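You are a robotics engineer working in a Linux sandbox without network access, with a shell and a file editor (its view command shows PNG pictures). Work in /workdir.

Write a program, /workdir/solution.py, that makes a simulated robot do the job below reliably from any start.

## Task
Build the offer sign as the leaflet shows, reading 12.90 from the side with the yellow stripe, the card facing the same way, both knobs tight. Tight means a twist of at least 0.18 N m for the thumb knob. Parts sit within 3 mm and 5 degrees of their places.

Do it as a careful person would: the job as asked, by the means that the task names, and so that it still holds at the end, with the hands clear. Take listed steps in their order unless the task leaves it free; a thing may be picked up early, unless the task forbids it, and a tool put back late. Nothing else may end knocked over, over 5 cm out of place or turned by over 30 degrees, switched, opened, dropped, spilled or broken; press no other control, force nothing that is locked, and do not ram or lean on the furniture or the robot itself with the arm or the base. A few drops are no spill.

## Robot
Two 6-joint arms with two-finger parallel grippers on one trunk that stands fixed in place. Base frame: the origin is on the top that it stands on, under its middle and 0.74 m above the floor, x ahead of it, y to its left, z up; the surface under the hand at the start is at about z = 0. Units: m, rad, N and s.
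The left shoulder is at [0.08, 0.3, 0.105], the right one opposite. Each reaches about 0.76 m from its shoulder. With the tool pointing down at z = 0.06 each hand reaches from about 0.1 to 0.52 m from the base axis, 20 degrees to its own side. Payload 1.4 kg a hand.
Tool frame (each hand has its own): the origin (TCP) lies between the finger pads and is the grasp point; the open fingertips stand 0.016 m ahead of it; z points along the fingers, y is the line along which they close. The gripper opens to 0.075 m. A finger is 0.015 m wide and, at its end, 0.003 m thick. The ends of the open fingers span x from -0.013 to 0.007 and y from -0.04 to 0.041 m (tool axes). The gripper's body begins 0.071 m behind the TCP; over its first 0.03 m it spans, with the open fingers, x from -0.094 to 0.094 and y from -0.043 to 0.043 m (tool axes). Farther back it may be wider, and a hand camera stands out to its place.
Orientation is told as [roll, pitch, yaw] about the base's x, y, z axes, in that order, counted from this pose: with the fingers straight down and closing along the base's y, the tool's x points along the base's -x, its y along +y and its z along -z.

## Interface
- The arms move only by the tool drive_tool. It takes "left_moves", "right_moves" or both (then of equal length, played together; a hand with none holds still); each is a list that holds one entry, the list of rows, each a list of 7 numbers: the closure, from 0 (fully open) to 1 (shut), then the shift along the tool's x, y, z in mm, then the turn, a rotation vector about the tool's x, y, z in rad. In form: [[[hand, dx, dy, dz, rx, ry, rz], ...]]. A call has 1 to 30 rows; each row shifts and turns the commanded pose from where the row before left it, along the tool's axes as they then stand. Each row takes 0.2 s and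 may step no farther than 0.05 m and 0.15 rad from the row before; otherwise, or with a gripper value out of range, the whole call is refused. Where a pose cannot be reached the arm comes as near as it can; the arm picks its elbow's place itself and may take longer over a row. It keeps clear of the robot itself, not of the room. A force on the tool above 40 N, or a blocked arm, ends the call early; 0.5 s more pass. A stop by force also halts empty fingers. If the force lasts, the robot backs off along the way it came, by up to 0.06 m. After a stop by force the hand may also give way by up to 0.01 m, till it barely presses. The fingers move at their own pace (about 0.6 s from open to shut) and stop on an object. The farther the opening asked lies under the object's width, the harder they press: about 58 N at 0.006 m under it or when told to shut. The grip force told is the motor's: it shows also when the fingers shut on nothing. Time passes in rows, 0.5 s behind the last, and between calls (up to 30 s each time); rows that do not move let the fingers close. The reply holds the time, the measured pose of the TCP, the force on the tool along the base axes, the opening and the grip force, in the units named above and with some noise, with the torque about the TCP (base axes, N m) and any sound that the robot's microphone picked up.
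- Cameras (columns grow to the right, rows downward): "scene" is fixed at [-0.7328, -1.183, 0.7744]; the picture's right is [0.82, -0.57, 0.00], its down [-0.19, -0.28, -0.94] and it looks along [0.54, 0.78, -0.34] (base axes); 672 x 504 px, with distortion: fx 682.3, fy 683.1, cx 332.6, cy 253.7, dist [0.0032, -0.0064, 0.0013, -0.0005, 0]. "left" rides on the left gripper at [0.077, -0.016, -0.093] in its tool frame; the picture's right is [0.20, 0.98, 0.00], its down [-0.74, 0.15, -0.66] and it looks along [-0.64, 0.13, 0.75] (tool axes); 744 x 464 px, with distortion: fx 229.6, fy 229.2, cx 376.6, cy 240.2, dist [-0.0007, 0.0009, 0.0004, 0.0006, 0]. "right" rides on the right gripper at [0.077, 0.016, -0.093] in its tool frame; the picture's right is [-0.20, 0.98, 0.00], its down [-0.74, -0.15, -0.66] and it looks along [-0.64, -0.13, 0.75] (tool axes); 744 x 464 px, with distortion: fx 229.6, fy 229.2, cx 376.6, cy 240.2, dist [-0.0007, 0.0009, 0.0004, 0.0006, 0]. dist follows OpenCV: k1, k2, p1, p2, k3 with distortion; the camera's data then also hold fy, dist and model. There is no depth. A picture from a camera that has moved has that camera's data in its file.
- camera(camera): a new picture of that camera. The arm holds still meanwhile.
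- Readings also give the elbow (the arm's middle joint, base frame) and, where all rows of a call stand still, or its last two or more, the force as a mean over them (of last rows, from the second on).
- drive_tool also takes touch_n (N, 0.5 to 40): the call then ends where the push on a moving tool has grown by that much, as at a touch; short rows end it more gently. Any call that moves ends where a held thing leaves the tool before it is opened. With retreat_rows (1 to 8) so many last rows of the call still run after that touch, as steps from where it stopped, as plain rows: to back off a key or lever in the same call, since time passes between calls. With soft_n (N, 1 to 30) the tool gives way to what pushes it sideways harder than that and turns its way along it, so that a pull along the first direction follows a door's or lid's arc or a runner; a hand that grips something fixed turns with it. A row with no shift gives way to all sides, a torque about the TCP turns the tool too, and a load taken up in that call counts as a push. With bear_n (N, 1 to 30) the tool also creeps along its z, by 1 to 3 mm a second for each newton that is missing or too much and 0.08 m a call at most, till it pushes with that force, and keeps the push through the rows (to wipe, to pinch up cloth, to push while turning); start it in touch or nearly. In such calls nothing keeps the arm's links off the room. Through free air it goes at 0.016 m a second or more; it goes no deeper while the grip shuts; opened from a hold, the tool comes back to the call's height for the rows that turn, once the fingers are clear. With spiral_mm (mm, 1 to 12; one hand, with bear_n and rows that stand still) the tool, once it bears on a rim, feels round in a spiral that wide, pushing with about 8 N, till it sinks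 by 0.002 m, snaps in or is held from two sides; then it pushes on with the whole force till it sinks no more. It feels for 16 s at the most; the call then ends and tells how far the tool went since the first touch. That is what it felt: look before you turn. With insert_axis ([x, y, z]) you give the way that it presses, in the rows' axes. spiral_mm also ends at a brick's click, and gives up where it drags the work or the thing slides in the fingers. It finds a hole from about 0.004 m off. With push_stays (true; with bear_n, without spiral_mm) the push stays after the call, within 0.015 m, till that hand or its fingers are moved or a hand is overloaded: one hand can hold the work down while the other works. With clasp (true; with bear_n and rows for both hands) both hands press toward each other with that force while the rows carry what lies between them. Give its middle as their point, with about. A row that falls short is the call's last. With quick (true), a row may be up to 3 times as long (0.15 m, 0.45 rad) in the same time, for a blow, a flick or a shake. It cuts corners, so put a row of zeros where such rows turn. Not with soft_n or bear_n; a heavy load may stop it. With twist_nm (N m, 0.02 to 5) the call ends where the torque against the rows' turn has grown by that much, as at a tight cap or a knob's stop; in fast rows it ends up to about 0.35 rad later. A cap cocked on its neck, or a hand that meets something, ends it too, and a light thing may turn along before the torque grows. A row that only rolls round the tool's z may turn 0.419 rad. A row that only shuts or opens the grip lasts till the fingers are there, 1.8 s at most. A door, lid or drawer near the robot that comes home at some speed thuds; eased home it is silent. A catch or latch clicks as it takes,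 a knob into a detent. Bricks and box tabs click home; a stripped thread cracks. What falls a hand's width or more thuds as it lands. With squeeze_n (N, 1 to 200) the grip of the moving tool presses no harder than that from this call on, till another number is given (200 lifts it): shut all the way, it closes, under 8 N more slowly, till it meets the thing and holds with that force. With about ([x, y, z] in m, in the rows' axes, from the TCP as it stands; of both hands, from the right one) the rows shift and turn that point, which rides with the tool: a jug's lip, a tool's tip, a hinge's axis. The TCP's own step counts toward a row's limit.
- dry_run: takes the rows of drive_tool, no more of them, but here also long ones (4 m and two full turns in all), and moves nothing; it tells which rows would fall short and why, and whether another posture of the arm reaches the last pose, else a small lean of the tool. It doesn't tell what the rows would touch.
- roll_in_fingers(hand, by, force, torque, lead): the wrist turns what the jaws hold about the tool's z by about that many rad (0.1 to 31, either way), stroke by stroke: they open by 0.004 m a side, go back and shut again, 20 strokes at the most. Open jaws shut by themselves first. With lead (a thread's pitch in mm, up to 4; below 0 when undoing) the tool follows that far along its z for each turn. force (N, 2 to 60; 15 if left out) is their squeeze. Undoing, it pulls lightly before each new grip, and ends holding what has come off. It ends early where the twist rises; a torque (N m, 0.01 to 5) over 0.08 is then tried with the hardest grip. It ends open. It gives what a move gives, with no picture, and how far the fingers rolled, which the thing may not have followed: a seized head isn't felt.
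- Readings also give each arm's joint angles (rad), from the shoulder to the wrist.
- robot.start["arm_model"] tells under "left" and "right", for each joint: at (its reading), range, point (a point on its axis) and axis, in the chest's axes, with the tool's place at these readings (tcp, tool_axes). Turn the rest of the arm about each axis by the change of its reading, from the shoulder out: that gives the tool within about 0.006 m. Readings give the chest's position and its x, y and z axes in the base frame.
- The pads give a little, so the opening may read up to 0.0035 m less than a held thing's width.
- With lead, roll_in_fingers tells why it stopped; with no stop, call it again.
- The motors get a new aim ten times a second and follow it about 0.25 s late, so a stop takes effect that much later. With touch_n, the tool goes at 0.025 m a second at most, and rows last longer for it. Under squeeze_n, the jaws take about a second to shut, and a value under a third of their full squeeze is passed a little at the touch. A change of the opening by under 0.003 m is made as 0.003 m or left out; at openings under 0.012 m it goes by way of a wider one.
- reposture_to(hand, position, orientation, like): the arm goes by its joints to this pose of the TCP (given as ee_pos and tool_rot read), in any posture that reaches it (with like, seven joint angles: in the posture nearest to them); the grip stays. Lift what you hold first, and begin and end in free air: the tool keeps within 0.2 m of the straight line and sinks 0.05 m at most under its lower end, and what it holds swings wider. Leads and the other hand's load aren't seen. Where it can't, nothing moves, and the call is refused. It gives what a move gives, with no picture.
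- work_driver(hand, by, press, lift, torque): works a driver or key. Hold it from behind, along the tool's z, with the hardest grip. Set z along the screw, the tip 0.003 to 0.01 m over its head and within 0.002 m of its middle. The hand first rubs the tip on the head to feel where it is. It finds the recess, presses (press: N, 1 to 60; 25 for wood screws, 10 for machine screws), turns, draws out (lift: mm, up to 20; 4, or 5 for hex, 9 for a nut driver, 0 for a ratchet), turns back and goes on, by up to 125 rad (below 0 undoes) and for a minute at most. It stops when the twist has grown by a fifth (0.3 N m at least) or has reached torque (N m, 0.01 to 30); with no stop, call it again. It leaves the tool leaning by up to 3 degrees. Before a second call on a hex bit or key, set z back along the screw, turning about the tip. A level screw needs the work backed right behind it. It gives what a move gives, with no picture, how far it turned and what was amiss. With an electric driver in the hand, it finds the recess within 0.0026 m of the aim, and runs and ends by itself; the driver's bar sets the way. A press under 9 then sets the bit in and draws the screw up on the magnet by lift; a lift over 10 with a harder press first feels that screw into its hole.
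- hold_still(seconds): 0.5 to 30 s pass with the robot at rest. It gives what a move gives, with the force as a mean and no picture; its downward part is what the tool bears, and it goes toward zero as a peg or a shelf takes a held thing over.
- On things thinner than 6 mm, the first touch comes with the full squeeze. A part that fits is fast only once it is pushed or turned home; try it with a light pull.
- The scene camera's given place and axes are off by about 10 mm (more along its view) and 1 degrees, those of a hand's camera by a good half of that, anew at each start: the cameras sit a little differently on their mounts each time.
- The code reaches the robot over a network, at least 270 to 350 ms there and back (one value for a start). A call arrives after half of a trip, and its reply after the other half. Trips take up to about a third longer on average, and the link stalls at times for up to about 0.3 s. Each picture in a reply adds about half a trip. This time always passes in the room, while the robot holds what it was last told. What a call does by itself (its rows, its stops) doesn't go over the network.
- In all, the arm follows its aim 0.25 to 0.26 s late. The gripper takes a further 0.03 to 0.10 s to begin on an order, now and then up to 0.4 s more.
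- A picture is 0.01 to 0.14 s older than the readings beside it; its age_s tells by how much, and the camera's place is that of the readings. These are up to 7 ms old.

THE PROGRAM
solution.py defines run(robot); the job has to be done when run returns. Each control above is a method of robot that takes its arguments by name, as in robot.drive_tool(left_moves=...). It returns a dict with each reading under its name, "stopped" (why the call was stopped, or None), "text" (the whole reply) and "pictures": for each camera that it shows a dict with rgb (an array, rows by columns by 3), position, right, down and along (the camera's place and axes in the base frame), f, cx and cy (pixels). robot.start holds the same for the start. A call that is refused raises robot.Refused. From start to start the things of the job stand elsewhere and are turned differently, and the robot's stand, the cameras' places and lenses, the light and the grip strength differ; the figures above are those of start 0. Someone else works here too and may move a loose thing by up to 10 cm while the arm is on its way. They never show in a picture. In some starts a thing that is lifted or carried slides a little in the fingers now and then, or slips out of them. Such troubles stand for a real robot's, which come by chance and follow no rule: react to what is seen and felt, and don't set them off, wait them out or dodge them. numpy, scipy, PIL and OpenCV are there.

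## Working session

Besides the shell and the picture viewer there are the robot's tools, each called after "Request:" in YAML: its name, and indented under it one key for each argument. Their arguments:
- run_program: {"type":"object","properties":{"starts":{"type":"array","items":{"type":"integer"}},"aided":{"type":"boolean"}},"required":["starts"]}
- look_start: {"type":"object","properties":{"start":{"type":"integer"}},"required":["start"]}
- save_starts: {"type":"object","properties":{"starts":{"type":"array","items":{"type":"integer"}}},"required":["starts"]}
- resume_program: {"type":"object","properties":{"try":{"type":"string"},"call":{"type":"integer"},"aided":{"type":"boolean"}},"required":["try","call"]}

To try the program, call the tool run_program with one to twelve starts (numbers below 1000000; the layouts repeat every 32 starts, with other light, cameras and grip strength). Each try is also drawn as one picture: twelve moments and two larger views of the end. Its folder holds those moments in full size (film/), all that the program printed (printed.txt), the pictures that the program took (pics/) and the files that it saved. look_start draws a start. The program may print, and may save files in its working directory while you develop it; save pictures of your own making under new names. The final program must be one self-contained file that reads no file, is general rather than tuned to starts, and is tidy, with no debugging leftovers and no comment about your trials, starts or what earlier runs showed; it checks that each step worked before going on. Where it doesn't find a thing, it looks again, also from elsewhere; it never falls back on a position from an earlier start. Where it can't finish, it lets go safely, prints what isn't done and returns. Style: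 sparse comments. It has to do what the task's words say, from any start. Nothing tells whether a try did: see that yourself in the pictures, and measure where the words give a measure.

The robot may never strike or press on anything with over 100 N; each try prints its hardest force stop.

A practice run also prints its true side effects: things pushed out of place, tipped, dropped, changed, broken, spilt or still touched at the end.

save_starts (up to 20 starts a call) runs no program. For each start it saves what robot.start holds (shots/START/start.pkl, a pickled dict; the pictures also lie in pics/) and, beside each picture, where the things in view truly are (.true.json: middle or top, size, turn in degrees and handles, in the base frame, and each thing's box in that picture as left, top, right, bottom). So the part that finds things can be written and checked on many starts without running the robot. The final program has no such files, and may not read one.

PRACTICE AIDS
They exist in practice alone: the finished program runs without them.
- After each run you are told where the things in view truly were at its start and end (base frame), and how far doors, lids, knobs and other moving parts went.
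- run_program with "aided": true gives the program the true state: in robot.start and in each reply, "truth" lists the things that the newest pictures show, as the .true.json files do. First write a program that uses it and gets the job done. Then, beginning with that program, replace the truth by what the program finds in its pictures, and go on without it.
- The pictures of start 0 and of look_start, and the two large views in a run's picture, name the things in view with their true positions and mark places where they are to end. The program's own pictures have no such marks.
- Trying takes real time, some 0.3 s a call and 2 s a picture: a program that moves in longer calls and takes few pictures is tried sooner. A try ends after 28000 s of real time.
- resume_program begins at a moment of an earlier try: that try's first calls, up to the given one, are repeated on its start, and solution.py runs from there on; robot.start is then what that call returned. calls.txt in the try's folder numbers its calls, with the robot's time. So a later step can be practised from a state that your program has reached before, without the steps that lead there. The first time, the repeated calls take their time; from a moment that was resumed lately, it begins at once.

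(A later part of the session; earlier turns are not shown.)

```bash
cd /workdir; ls; wc -l src/*.py; ls dev runs | head -150
```

```text
bak
data
dev
pics
runs
shots
solution.py
src
start0
tools
view
   133 src/a_geom.py
   197 src/b_arm.py
   176 src/c_shapes.py
   100 src/d_picture.py
   106 src/e_belief.py
   176 src/f_track.py
   264 src/g_sight.py
   212 src/h_plan.py
   159 src/i_drive.py
   218 src/j1_survey.py
   108 src/j2_read.py
   158 src/j3_seek.py
   267 src/k_grasp.py
   243 src/m_handle.py
    51 src/n_seats.py
    83 src/p_knobs.py
    60 src/q_rake.py
   227 src/r_job.py
    11 src/z_run.py
  2949 total
dev:
addlay.py
allplans.sh
bases.py
body.py
body2.py
body3.py
body4.py
both.py
bring.py
bring2.py
camfit.py
common.py
fall.py
far.py
flip.py
k6.py
lay.py
lg.sh
lock.py
lying.py
off.py
offs.py
par.sh
plans.py
plans2.py
r_all.py
r_card.py
r_drops.py
r_droptest.py
r_flip.py
r_hand.py
r_knob.py
r_knob2.py
r_post.py
r_probe.py
r_rail.py
r_settle.py
r_side.py
r_survey.py
r_tiles.py
rec.py
reg.py
reg2.py
reg3.py
reg4.py
rel.py
routes.py
show.py
survey.py
t1.py
t2.py
t3.py
t4.py
t5.py
t6.py
v1.py
v10.py
v11.py
v12.py
v13.py
v14.py
v15.py
v16.py
v17.py
v18.py
v19.py
v2.py
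v20.py
v21.py
v22.py
v3.py
v4.py
v5.py
v6.py
v7.py
v8.py
v9.py
w1.py
w2.py
w3.py
w4.py
w5.py
w6.py
w7.py
when.py
why.py
x1.py
x2.py
x3.py
y1.py
y2.py
y3.py
y4.py
y5.py
y6.py
y7.py
y8.py
z1.py
z2.py
z3.py
z4.py
z5.py

runs:
002_start1
004_start1
005_start1
006_start1
006_start33
007_start0
007_start30
007_start6
008_start1
008_start2
008_start3
008_start30
008_start4
008_start5
008_start6
008_start7
008_start8
008_start9
009_start1
010_start1
011_start1
012_start0
012_start1
012_start30
012_start6
013_start1
014_start1
015_start1
016_start1
017_start1
018_start1
019_start1
020_start1
021_start1
022_start1
023_start10
023_start11
023_start12
023_start13
023_start14
023_start15
023_start16
023_start17
023_start18
023_start19
```

```bash
cd /workdir; cat src/k_grasp.py src/r_job.py
```

```text
# ---------------------------------------------------------------- choosing a grasp

TIP = np.array([0, 0, 0.016])
PAD = grid(np.linspace(-0.006, 0.006, 4), [0], np.linspace(0, 0.015, 5))
HAND_CORNERS = np.array([TIP, (-0.091, 0, -0.053), (0.105, 0, -0.1), (0, 0.045, -0.07), (0, -0.045, -0.07)])
OPENING, TIGHTEST, GRAZING = 0.012, 0.005, 0.002
# The hand reaches farthest where it leans until its camera nearly meets the table.
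LEANS = np.radians(np.r_[0:360:7.5, 48, 50, -48, -50])


class Grasps:
    """Poses of the tool in a part's frame, with the width between the fingers and a cost for each."""

    def __init__(self, shape):
        found = []
        for face, (across, centre, half, tips) in enumerate(self.faces(shape)):
            spins = across @ rot(1, LEANS) @ DOWN
            turns = np.concatenate([spins, spins @ rot(2, np.pi)])
            for tip in centre + tips @ across.T:
                tools = frame(tip - turned(turns, TIP), turns)
                share = (abs((apply(tools, PAD) - centre) @ across) <= half).all(-1).mean(1)
                found += [(tools[k], 2 * half[1], 0.8 * (1 - share[k]) + 2.5 * norm(tip), face * len(turns) + k)
                          for k in np.flatnonzero(share > 0.4)]
        poses, widths, costs, kinds = map(np.array, zip(*found))
        boxes = [(frame(box[:3]), box[3:]) for box in shape.boxes]
        palm = np.vstack([PALM, PALM * [1, -1, 1, 1]])
        fits = gaps_to_boxes(apply(poses, palm[:, :3]), palm[:, 3], boxes).min(1) > 0.01
        self.poses, self.widths, self.costs, self.kinds = poses[fits], widths[fits], costs[fits], kinds[fits]
        self.central = self.various(norm(apply(self.poses, TIP) - shape.boxes[0, :3]), None)

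    def various(self, costs, count):
        """The cheapest grasps that differ in their direction."""
        order = np.argsort(costs)[:np.isfinite(costs).sum()]
        return order[np.sort(np.unique(self.kinds[order], return_index=True)[1])][:count]

    @staticmethod
    def faces(shape):
        """Pairs of faces to pinch: their axes (y across), centre, half size and places for the fingertips."""
        centre, half = shape.boxes[0, :3], shape.boxes[0, 3:]
        if shape is KNOB:
            for across in rot(2, np.arange(18) * np.pi / 18):
                yield across, centre, np.array([0.014, 0.014, 0.0075]), grid([0], [0], [-0.005, -0.007, 0])
        elif shape is POST:
            for across in rot(2, np.array([0, QUARTER])):
                yield across, centre, half, grid([-0.004, 0, 0.004], [0], np.arange(-0.025, 0.062, 0.017))
        elif shape is CARD:
            yield np.eye(3), centre, half, grid(np.arange(-4, 5) * 0.017, [0], [0.017, 0.004, -0.01])
        elif shape.size[0] > 0.1:
            yield np.eye(3), centre, half, grid(np.linspace(-0.11, 0.11, 21), [0], np.array([3.2, 5, 7]) * MM - half[2])
            yield rot(0, QUARTER), centre, half[[0, 2, 1]], grid(np.linspace(-0.087, 0.087, 7), [0], [-0.004, 0.004])
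        else:
            heights = [-0.012, -0.002, 0.007, 0.013]
            yield np.eye(3), centre, half, np.vstack([grid(spaced(2 * half[0], 0.009, 1), [0], heights),
                                                      grid(spaced(2 * half[0] - 0.005, 0.0045, 1), [0], [0.0155])])
            yield rot(2, QUARTER), centre, half[[1, 0, 2]], grid([-0.003, 0, 0.003], [0], heights)


@cache
def grasps_of(shape):
    return Grasps(shape)


Plan = namedtuple("Plan", "cost arm grasp width seat")
LIFT = np.array([0.028 * EZ, 0 * EZ])
BACKING = frame(np.outer([0, 0.015, 0.035, 0.06], -EZ))


class Seat:
    """Where a part is let go, in the frame of what bears it, and the offsets by which it gets there."""

    def __init__(self, bearer, local, path=LIFT, cost=0, final=True):
        self.bearer, self.local, self.path, self.cost, self.final = bearer, local, np.array(path), cost, final

    def place(self):
        return self.bearer.T @ self.local

    def poses(self):
        return self.bearer.T @ shifted(self.local, self.path)


class Meeting(Seat):
    """A place in the air where the other hand takes a part over, with the given grasp."""

    def __init__(self, base, T, grasp, width):
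        super().__init__(base, inv(base.T) @ T, final=False)
        self.grasp, self.width = grasp, width


def room_between(arms, tools, gaps):
    """How far two arms stay apart while either of them backs off from its tool's pose."""
    postures = np.array([arm.solve(tool @ BACKING) for arm, tool in zip(arms, tools)])
    if not within_limits(postures, 0.1).all():
        return 0
    (first, radii), (second, _) = (arm.balls(q, gap) for arm, q, gap in zip(arms, postures, gaps))
    radii = radii + 0.012 * (np.arange(len(radii)) >= 2 * len(FINGER))
    return min(gaps_to_balls(first, radii, second[0], radii).min(), gaps_to_balls(second, radii, first[0], radii).min())


def lifted(T, path=LIFT):
    return np.array([shifted(T, lift) for lift in path])


class Grasper(Seeker):
    """Finds grasps that serve both where a part is and where it has to go."""

    least_room = TIGHTEST

    def lift_for(self, arm, thing):
        """Straight up, or a little inward too for what lies on the table at arm's length."""
        inward = (arm.home - pos(thing.T)) * [1, 1, 0]
        return LIFT[0] + 0.008 * unit(inward) * (norm(inward) > 0.58 and thing.T[2, 3] < 0.03)

    def fetch_costs(self, arm, thing):
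        return self.hold_costs(arm, thing, lifted(thing.T, [self.lift_for(arm, thing), 0 * EZ]))

    def hold_costs(self, arm, thing, path, among=slice(None)):
        """What it costs to hold a thing with each of the grasps all along a path; inf if it can't be."""
        grasps, boxes = grasps_of(thing.shape), self.obstacles([thing])
        poses, widths = (inv(thing.T)[None], arm.gap) if thing.arm else (grasps.poses[among], grasps.widths[among])
        tools = path[..., None, :, :] @ poses
        widths = np.broadcast_to(widths, tools.shape[1:-2]).ravel()
        stages = tools.reshape(len(path), -1, 4, 4)
        costs = np.where(stages[0, :, 2, 2] > 0.05, np.inf, 0)
        for stage in stages:
            left = np.flatnonzero(costs < np.inf)
            costs[left[~within_limits(arm.solve(stage[left]))]] = np.inf
        for stage, opening in [(stages[-1], OPENING)] + [(stage, 0) for stage in stages]:
            left = np.flatnonzero(costs < np.inf)
            q = arm.solve(stage[left])
            room = self.clearance(arm, q, widths[left] + opening, boxes, working=True, alone=True)
            slack = np.minimum(np.minimum(q - LOW, HIGH - q).min(1), (q[:, 2] - ELBOW_BEND - 0.15) / 2)
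            far = ramp(norm(pos(stage[left])[:, :2] - arm.home[:2]), 0.3, 0.7)
            cost = 1.5 * ramp(room, 0.02, TIGHTEST) ** 2 + ramp(slack, 0.25, 0.04) ** 2 + 0.6 * far
            costs[left] = np.where(room > self.least_room, np.maximum(costs[left], cost), np.inf)
        return costs.reshape(tools.shape[1:-2])

    def way_out(self, arm, thing, T, tool, gap, alone=True):
        """A tool pose clear of a thing at T, with a free straight way to it from the given one."""
        boxes = self.obstacles([thing]) + thing.boxes(T)
        along, back = tool[:3, 0], -tool[:3, 2]
        clearance = partial(self.clearance, arm, gap=gap, boxes=boxes, alone=alone)
        least = min(TIGHTEST, clearance(arm.solve(tool[None]), working=True)[0] - 0.001)
        best = None, 0.007
        for way in (unit(EZ + back), back, EZ, unit(back + along), unit(back - along), along, -along):
            poses = shifted(tool, np.arange(1, 9)[:, None] * 0.01 * way)
            q = arm.solve(poses)
            count = np.cumprod(within_limits(q, 0.02)).sum()
            count = np.cumprod(clearance(q[:count], working=True) > least).sum()
            for pose, room in zip(poses, clearance(q[:count])):
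                if room > best[1] + 0.001:
                    best = pose, room
                if room > 0.018:
                    return pose
        return best[0]

    def best_plan(self, thing, options):
        """The cheapest of (cost, arm, grasp's index, seat) whose approach and retreat are free too."""
        grasps = grasps_of(thing.shape)
        for cost, arm, k, seat in sorted(options, key=lambda option: option[0])[:60]:
            grasp, width, ends = grasps.poses[k], grasps.widths[k], np.array([thing.T, seat.poses()[-1]])
            if cost < np.inf and all(self.way_out(arm, thing, T, T @ grasp, width + OPENING) is not None for T in ends):
                q = arm.solve(ends @ grasp)
                if all(self.drive.allows(arm, each) for each in q[gap_to_feet(arm, q) < 0.03]):
                    return Plan(cost, arm, grasp, width, seat)
        return None

    def free_spots(self, thing, turns, count=500, shared=False):
        """Poses in which a thing can be set down on the table, clear of all else; shared ones lie between the arms."""
        places = grid(np.arange(0.02, 0.62, 0.01), np.arange(-0.7, 0.7, 0.01), [0])
        reach = np.array([norm(places - arm.home) for arm in self.arms])
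        places = places[self.vacant(places + 0.005 * EZ, 0.06) & (reach.max(0) < 0.62 if shared else reach.min(0) < 0.5)]
        rests = RNG.choice(thing.shape.resting(turns), 4000)
        poses = frame(RNG.choice(places, 4000), rot(2, RNG.uniform(0, 2 * np.pi, 4000))) @ rests
        room = gaps_to_boxes(apply(poses, thing.shape.rim), 0, self.obstacles([thing])).min(1)
        return poses[room > (0.014 if shared else 0.022)][:count]

    def onward_costs(self, thing, spots, ahead, regrasps):
        """What it costs to go on from each spot, by way of so many other spots at most; ahead tells it for each grasp."""
        grasps, onward, tables = grasps_of(thing.shape), np.full(len(spots), np.inf), []
        above = (apply(spots[:30, None] @ grasps.poses, HAND_CORNERS)[..., 2].min(-1) > 0.001).any(0)
        for arm, costs in ahead.items():
            costs = np.where(above, costs, np.inf)
            among = np.r_[grasps.various(costs, 10), RNG.permutation(np.flatnonzero(costs < np.inf))[:12],
                          RNG.permutation(grasps.central[above[grasps.central]])[:60 * regrasps]]
            tables.append((costs[among], grasps.costs[among] + 3, self.hold_costs(arm, thing, lifted(spots), among)))
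        for straight, again, holds in tables * (1 + 2 * regrasps):
            held = np.minimum(straight, again + (onward[:, None] + holds).min(0, initial=np.inf) if regrasps else np.inf)
            onward = np.minimum(onward, (held + holds).min(1, initial=np.inf))
        return onward

    def misgivings(self, arm, tools):
        """Extra cost for grasps like those that have been tried already."""
        return sum(ramp(norm(between(tool, tools) * [8, 8, 8, 1, 1, 1]), 0.6, 0.1) for each, tool in self.tried if each is arm)

    def plan(self, thing, seats, by_table=False):
        """A plan that takes a thing to one of seats, or else one that sets it down where it is fewer grasps from them."""
        grasps = grasps_of(thing.shape)
        fetch = {arm: grasps.costs + self.misgivings(arm, thing.T @ grasps.poses) + self.fetch_costs(arm, thing)
                 for arm in self.arms}
        bring = {arm: np.array([seat.cost + self.hold_costs(arm, thing, seat.poses()) for seat in seats])
                 for arm in self.arms}
        totals = {arm: fetch[arm] + bring[arm].min(0) for arm in self.arms}
        direct = self.best_plan(thing, [(totals[arm][k], arm, k, seats[bring[arm][:, k].argmin()])
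                                        for arm in self.arms for k in np.argsort(totals[arm])[:60] if not by_table])
        ahead = {arm: grasps.costs + costs.min(0) for arm, costs in bring.items()}
        upright, floor = thing.T[2, 2] > 0.9, min(map(np.min, ahead.values()))
        if thing.shape in IN_HOLDER and upright or direct and direct.cost < floor + 1.3:
            return direct
        if min(map(np.min, fetch.values())) == np.inf:
            return None
        usual, any_way = stances_of(thing.shape)
        by_spots, by_air = partial(self.table_options, thing, fetch, ahead), self.meeting_options(thing, fetch, ahead)
        if upright:
            detours = by_spots(usual, 0), by_spots(usual, 2), by_spots(usual, 2), by_air
        else:
            detours = by_spots(usual, 0), by_air, by_spots(np.vstack([usual, usual, any_way]), 2)
        for options in itertools.chain(*detours):
            plan = self.best_plan(thing, [o for o in options if not direct or o[0] + 0.5 < 2 * direct.cost])
            if plan or direct:
                return plan or direct
        return direct

    def table_options(self, thing, fetch, ahead, turns, regrasps):
        """Batches of options to set a thing down, the handiest spots first."""
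        spots = np.vstack([self.free_spots(thing, turns, 500 - 125 * regrasps),
                           self.free_spots(thing, turns, 75 * regrasps, shared=True)])
        onward = self.onward_costs(thing, spots, ahead, regrasps)
        handy = np.argsort(onward)[:np.isfinite(onward).sum()]
        for k in range(0, len(handy), 60):
            yield self.set_down_options(thing, fetch, spots[handy[k:k + 60]], 2 * onward[handy[k:k + 60]])

    def meeting_options(self, thing, fetch, ahead):
        """Batches of options to pass a thing to the other hand, so that this can stand it on the table, or seat it too."""
        grasps, spots = grasps_of(thing.shape), self.free_spots(thing, stances_of(thing.shape)[0], 30)
        for _ in range(3):
            options = []
            for arm, taker in (self.arms, self.arms[::-1]):
                first, seating, standing = (grasps.various(costs + RNG.uniform(0, 1, len(costs)), count) for costs, count
                                            in ((fetch[arm], 24), (ahead[taker], 12), (grasps.costs, 100)))
                second = np.r_[seating, standing]
                rested = self.hold_costs(taker, thing, lifted(spots), second).min(0, initial=np.inf)
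                onward = rested + np.minimum(ahead[taker][second], grasps.costs[second] + 1)
                kept = np.argsort(onward)[:30]
                options += self.meetings(arm, thing, first, second[kept], fetch[arm][first, None] + onward[kept])
            yield options

    def meetings(self, arm, thing, first, second, costs):
        """For each pair of a giver's and a taker's grasp, the option with the best place to meet at."""
        grasps, arms = grasps_of(thing.shape), (arm, self.other(arm))
        poses = frame(RNG.uniform([0.22, -0.1, 0.18], [0.48, 0.1, 0.38], (1500, 3)),
                      Rotation.from_quat(RNG.normal(size=(1500, 4))).as_matrix())
        giving, taking = (self.hold_costs(each, thing, poses[None], among) for each, among in zip(arms, (first, second)))
        totals = costs + giving[:, :, None] + taking[:, None]
        for a, b in np.argwhere(totals.min(0) < np.inf):
            pair, k = [first[a], second[b]], totals[:, a, b].argmin()
            room = room_between(arms, poses[k] @ grasps.poses[pair], grasps.widths[pair] + OPENING)
            if room > TIGHTEST:
                yield (totals[k, a, b] + 3 * ramp(room, 0.03, TIGHTEST), arm, pair[0],
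                       Meeting(self.base, poses[k], grasps.poses[pair[1]], grasps.widths[pair[1]]))

    def set_down_options(self, thing, fetch, spots, costs):
        seats, options = [Seat(self.base, inv(self.base.T) @ spot, final=False) for spot in spots], []
        for arm in self.arms:
            among = grasps_of(thing.shape).various(fetch[arm], 50)
            totals = costs[:, None] + fetch[arm][among] + self.hold_costs(arm, thing, lifted(spots), among)
            options += [(totals[i, k], arm, among[k], seats[i]) for i, k in np.argwhere(totals < np.inf)]
        return options
# ---------------------------------------------------------------- the job

class Builder(Raker):
    """Takes the leaflet's steps in their order, and sorts out what goes wrong on the way."""

    def sits(self, thing, seats):
        """Whether a thing lies in one of the seats. Tiles have play along their groove until the row is full."""
        if thing.T is None or thing.arm:
            return False
        errors = np.array([between(np.eye(4), inv(seat.place()) @ thing.T) for seat in seats])
        if thing.shape is KNOB:
            errors[:, 2], errors[:, 5] = np.maximum(errors[:, 2], 0), 0
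        if thing in self.tiles:
            errors[:, 0] *= 0.7
        return ((abs(errors[:, :3]).max(1) < 0.003) & (norm(errors[:, 3:]) < 0.08)).any()

    def relocate(self, things, guesses):
        """Find things that have been moved, missed or dropped."""
        first, was, arm = things[0], things[0].pose(), things[0].arm
        if arm:
            self.unhand(arm, was)
            self.drive.line(arm, shifted(arm.tool(), -0.015 * arm.tool()[:3, 2]))
        if arm or was[2, 3] > LYING:
            self.tumbled.add(first)
        self.find_again(things, guesses)
        if first.T is not None and norm(pos(first.T) - pos(was)) < 0.006:
            self.trusted.add(first)
        for thing in self.loose_things():
            if thing in things and (thing in self.tumbled or thing.T[2, 2] < 0.9):
                self.tumbled.add(thing)
                self.examine(thing)
        self.unread.update(thing for thing in things if thing.name[-1] in PRICE)
        note("found", None, first)

    def seat_for(self, arm, seats):
        """The seat that suits the way a thing now lies in the fingers; None if none does."""
        costs = [seat.cost + self.hold_costs(arm, arm.held, seat.poses())[0] for seat in seats]
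        return seats[np.argmin(costs)] if min(costs, default=np.inf) < np.inf else None

    def put_away(self, arm):
        """Set the held thing down where it rests safely: in the holder if it came from there, else on the table."""
        thing = arm.held
        self.park(self.other(arm))
        seat = self.seat_for(arm, [seat for seat in holder_seats(self.holder, thing.shape)
                                   if all(norm(pos(seat.place()) - pos(each.T)) > 0.02 for each in self.stowed)])
        if seat:
            self.insert(arm, seat)
            self.stowed.append(thing)
            return
        for turns, path in itertools.product(stances_of(thing.shape), (LIFT, LIFT + 0.005 * EZ)):
            spots = np.array([*self.free_spots(thing, turns), self.taken_from])
            spots = spots[pos(spots)[:, 2] < 0.03]
            costs = self.hold_costs(arm, thing, lifted(spots, path))[:, 0] + 3 * norm(pos(spots) - pos(thing.pose()))
            if costs.min(initial=np.inf) < np.inf:
                return self.set_down(arm, Seat(self.base, inv(self.base.T) @ spots[costs.argmin()], path, final=False))
        raise Failure(f"there is no place to set the {thing.name} down")

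    def row_stands(self):
        """Measure the fitted tiles anew in the last two pictures; whether they are all still in their places."""
        for tile in self.built.intersection(self.tiles):
            if max(self.locate(tile, self.pictures[-2:], tile.scatter(PUSHED)), default=1) < 0.3:
                self.lost.append(tile)
            if tile in self.lost or not self.sits(tile, tile_seats(self.rails[0], tile.name[-1])):
                self.built.remove(tile)
                return False
        return True

    def carry(self, thing, plan, seats):
        """Bring a thing that has just been lifted to its seat; if it won't go in, set it down again.

        A black part that has tumbled and twice fails to go in is taken to be upside down.
        """
        arm, seat = plan.arm, plan.seat
        if isinstance(seat, Meeting):
            self.hand_over(arm, seat)
            arm, seat = thing.arm, self.seat_for(thing.arm, seats)
        for attempt in range(4):
            if seat is None:
                break
            try:
                return self.insert(arm, seat) if seat.final else self.set_down(arm, seat)
            except Trouble as trouble:
                note("trouble: %s" % trouble, None, thing)
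                if isinstance(trouble, Astray) or not arm.held:
                    raise
            self.back_out(arm, seat)
            self.loosen(thing, thing.scatter(IN_HAND, TIP))
            self.look_with_both(arm, thing)
            if thing in self.tiles and not self.row_stands():
                self.put_away(arm)
                raise RowUpset("the tiles do not stay in their places")
            self.park(self.other(arm))
            if attempt % 2 and thing in self.tumbled and thing.shape.colour == DARK:
                middle = frame(thing.shape.boxes[0, :3])
                thing.T = thing.T @ middle @ frame(R=rot(0, np.pi)) @ inv(middle)
            seat = self.seat_for(arm, seats)
        self.put_away(arm)

    def install(self, thing, seats, only_nearer=False):
        self.trusted, self.tried, self.least_room = set(), [], TIGHTEST
        self.built.discard(thing)
        places = [seat.place() for seat in seats[:1] + holder_seats(self.holder, thing.shape)[::4]]
        for _ in range(14):
            try:
                if self.lost:
                    self.relocate(self.lost, places if self.lost[0] is thing else [])
                    self.lost = []
                if thing.T is None:
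                    raise Failure(f"the {thing.name} is nowhere to be seen")
                if thing.arm:
                    self.put_away(thing.arm)
                if thing in self.unread and self.read_again(thing):
                    self.unread.remove(thing)
                if only_nearer and self.in_reach_later(thing):
                    return
                if self.sits(thing, seats):
                    if thing.shape is KNOB:
                        self.tighten(thing)
                    return self.built.add(thing)
                by_table = only_nearer or thing in self.unread
                plan = self.plan(thing, seats, by_table)
                note("plan", None if plan is None else [plan.cost, plan.arm.side, plan.seat.final, plan.seat.path[-1, 2]], thing)
                if plan:
                    self.fetch(thing, plan)
                    self.carry(thing, plan, [] if by_table else seats)
                    self.pictures = self.pictures[-1:]
                elif stroke := self.best_stroke(thing):
                    self.lost = self.rake(thing, stroke)
                elif self.least_room > GRAZING:
                    self.least_room = GRAZING
                else:
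                    raise OutOfReach(f"the {thing.name} is out of reach")
            except Trouble as trouble:
                note("trouble: %s" % trouble, None, thing)
                if isinstance(trouble, Astray):
                    self.lost = [trouble.thing]
        raise Failure(f"the {thing.name} could not be fitted")

    def in_reach_later(self, thing):
        """Whether a thing could still be grasped with the sign in the way."""
        poses = {part: self.base.T @ place(part.shape) for part in (self.card, *self.rails)}
        poses.update({post: self.base.T @ place(POST, x * MM) for post, x in zip(self.posts, (-SPAN, SPAN))})
        now = {part: part.T for part in poses}
        for part in poses.keys() - {thing}:
            part.T = poses[part]
        count = sum(np.isfinite(self.fetch_costs(arm, thing)).sum() for arm in self.arms)
        for part in now:
            part.T = now[part]
        return count >= 6

    def gather(self):
        """Bring nearer beforehand what the growing sign would put out of reach."""
        for thing in (*self.rails, *self.knobs):
            seats = knob_seats(self.base, SPAN * MM) if thing in self.knobs else rail_seats(self.base, thing.shape, [0])
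            with suppress(OutOfReach):
                self.install(thing, seats, only_nearer=True)

    def fit_rail(self, rail, drops):
        self.install(rail, rail_seats(self.base, rail.shape, drops))
        if rail.T[:3, 0] @ self.base.T[:3, 0] < 0:
            rail.T = rail.T @ frame(R=rot(2, np.pi))

    def fit_pair(self, things, seats_at):
        """Fit two like parts at the sign's two ends, each at the end that it is nearer to."""
        for thing, x in zip(sorted(things, key=lambda thing: pos(thing.T) @ self.base.T[:3, 0]), (-SPAN * MM, SPAN * MM)):
            self.install(thing, seats_at(self.base, x))

    def fit_tiles(self):
        """Fill the row from its middle, then read it once more."""
        row = {tile: tile_seats(self.rails[0], mark) for mark in ".2910" for tile in self.tiles if tile.name[-1] == mark}
        for _ in range(4):
            with suppress(RowUpset):
                for tile, seats in row.items():
                    self.install(tile, seats)
                for tile in row:
                    self.read_again(tile)
                if all(self.sits(tile, seats) for tile, seats in row.items()):
                    return
        raise Failure("the tiles do not stay in their places")

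    def find_parts(self):
        self.survey()
        missing = [thing.name for thing in self.things if thing.T is None and thing not in (self.leaflet, *self.tiles)]
        if missing:
            raise Failure("not to be seen: " + ", ".join(missing))
        self.read_tiles()

    def steps(self):
        tile_rail, card_rail, top_rail = self.rails
        return [("finding the parts", self.find_parts),
                ("drawing far parts nearer", self.gather),
                ("the posts", partial(self.fit_pair, self.posts, post_seats)),
                ("the tile rail", partial(self.fit_rail, tile_rail, (0, 0.01, 0.02, 0.035, 0.06))),
                ("the price", self.fit_tiles),
                ("the card rail", partial(self.fit_rail, card_rail, (0, 0.015))),
                ("the card", lambda: self.install(self.card, card_seats(card_rail))),
                ("the top rail", partial(self.fit_rail, top_rail, (0,))),
                ("the knobs", partial(self.fit_pair, self.knobs, knob_seats))]

    def let_go(self, arm):
        """Lower the held thing till it touches something, and open the fingers there."""
        height = apply(arm.held.pose(), arm.held.shape.rim)[:, 2].min()
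        with suppress(Trouble):
            self.drive.line(arm, shifted(arm.tool(), -height * EZ), push=0, touch_n=12)
        self.unhand(arm, arm.held.pose())
        self.drive.grip(arm, arm.gap + OPENING)

    def clear_hand(self, arm):
        """Set down what a hand holds and take the hand away; whether that worked."""
        for attempt in range(4):
            with suppress(Failure):
                if arm.has_lost():
                    self.unhand(arm, arm.held.pose())
                if attempt >= 2:
                    if arm.held:
                        self.let_go(arm)
                    self.drive.rise(arm)
                if arm.held:
                    self.put_away(arm)
                self.park(arm)
                return True
        return False

    def clear_hands(self):
        for arm in sorted(self.arms, key=lambda arm: arm.held is None):
            if not self.clear_hand(arm):
                print(f"Not done: taking the {arm.name} hand away")
```

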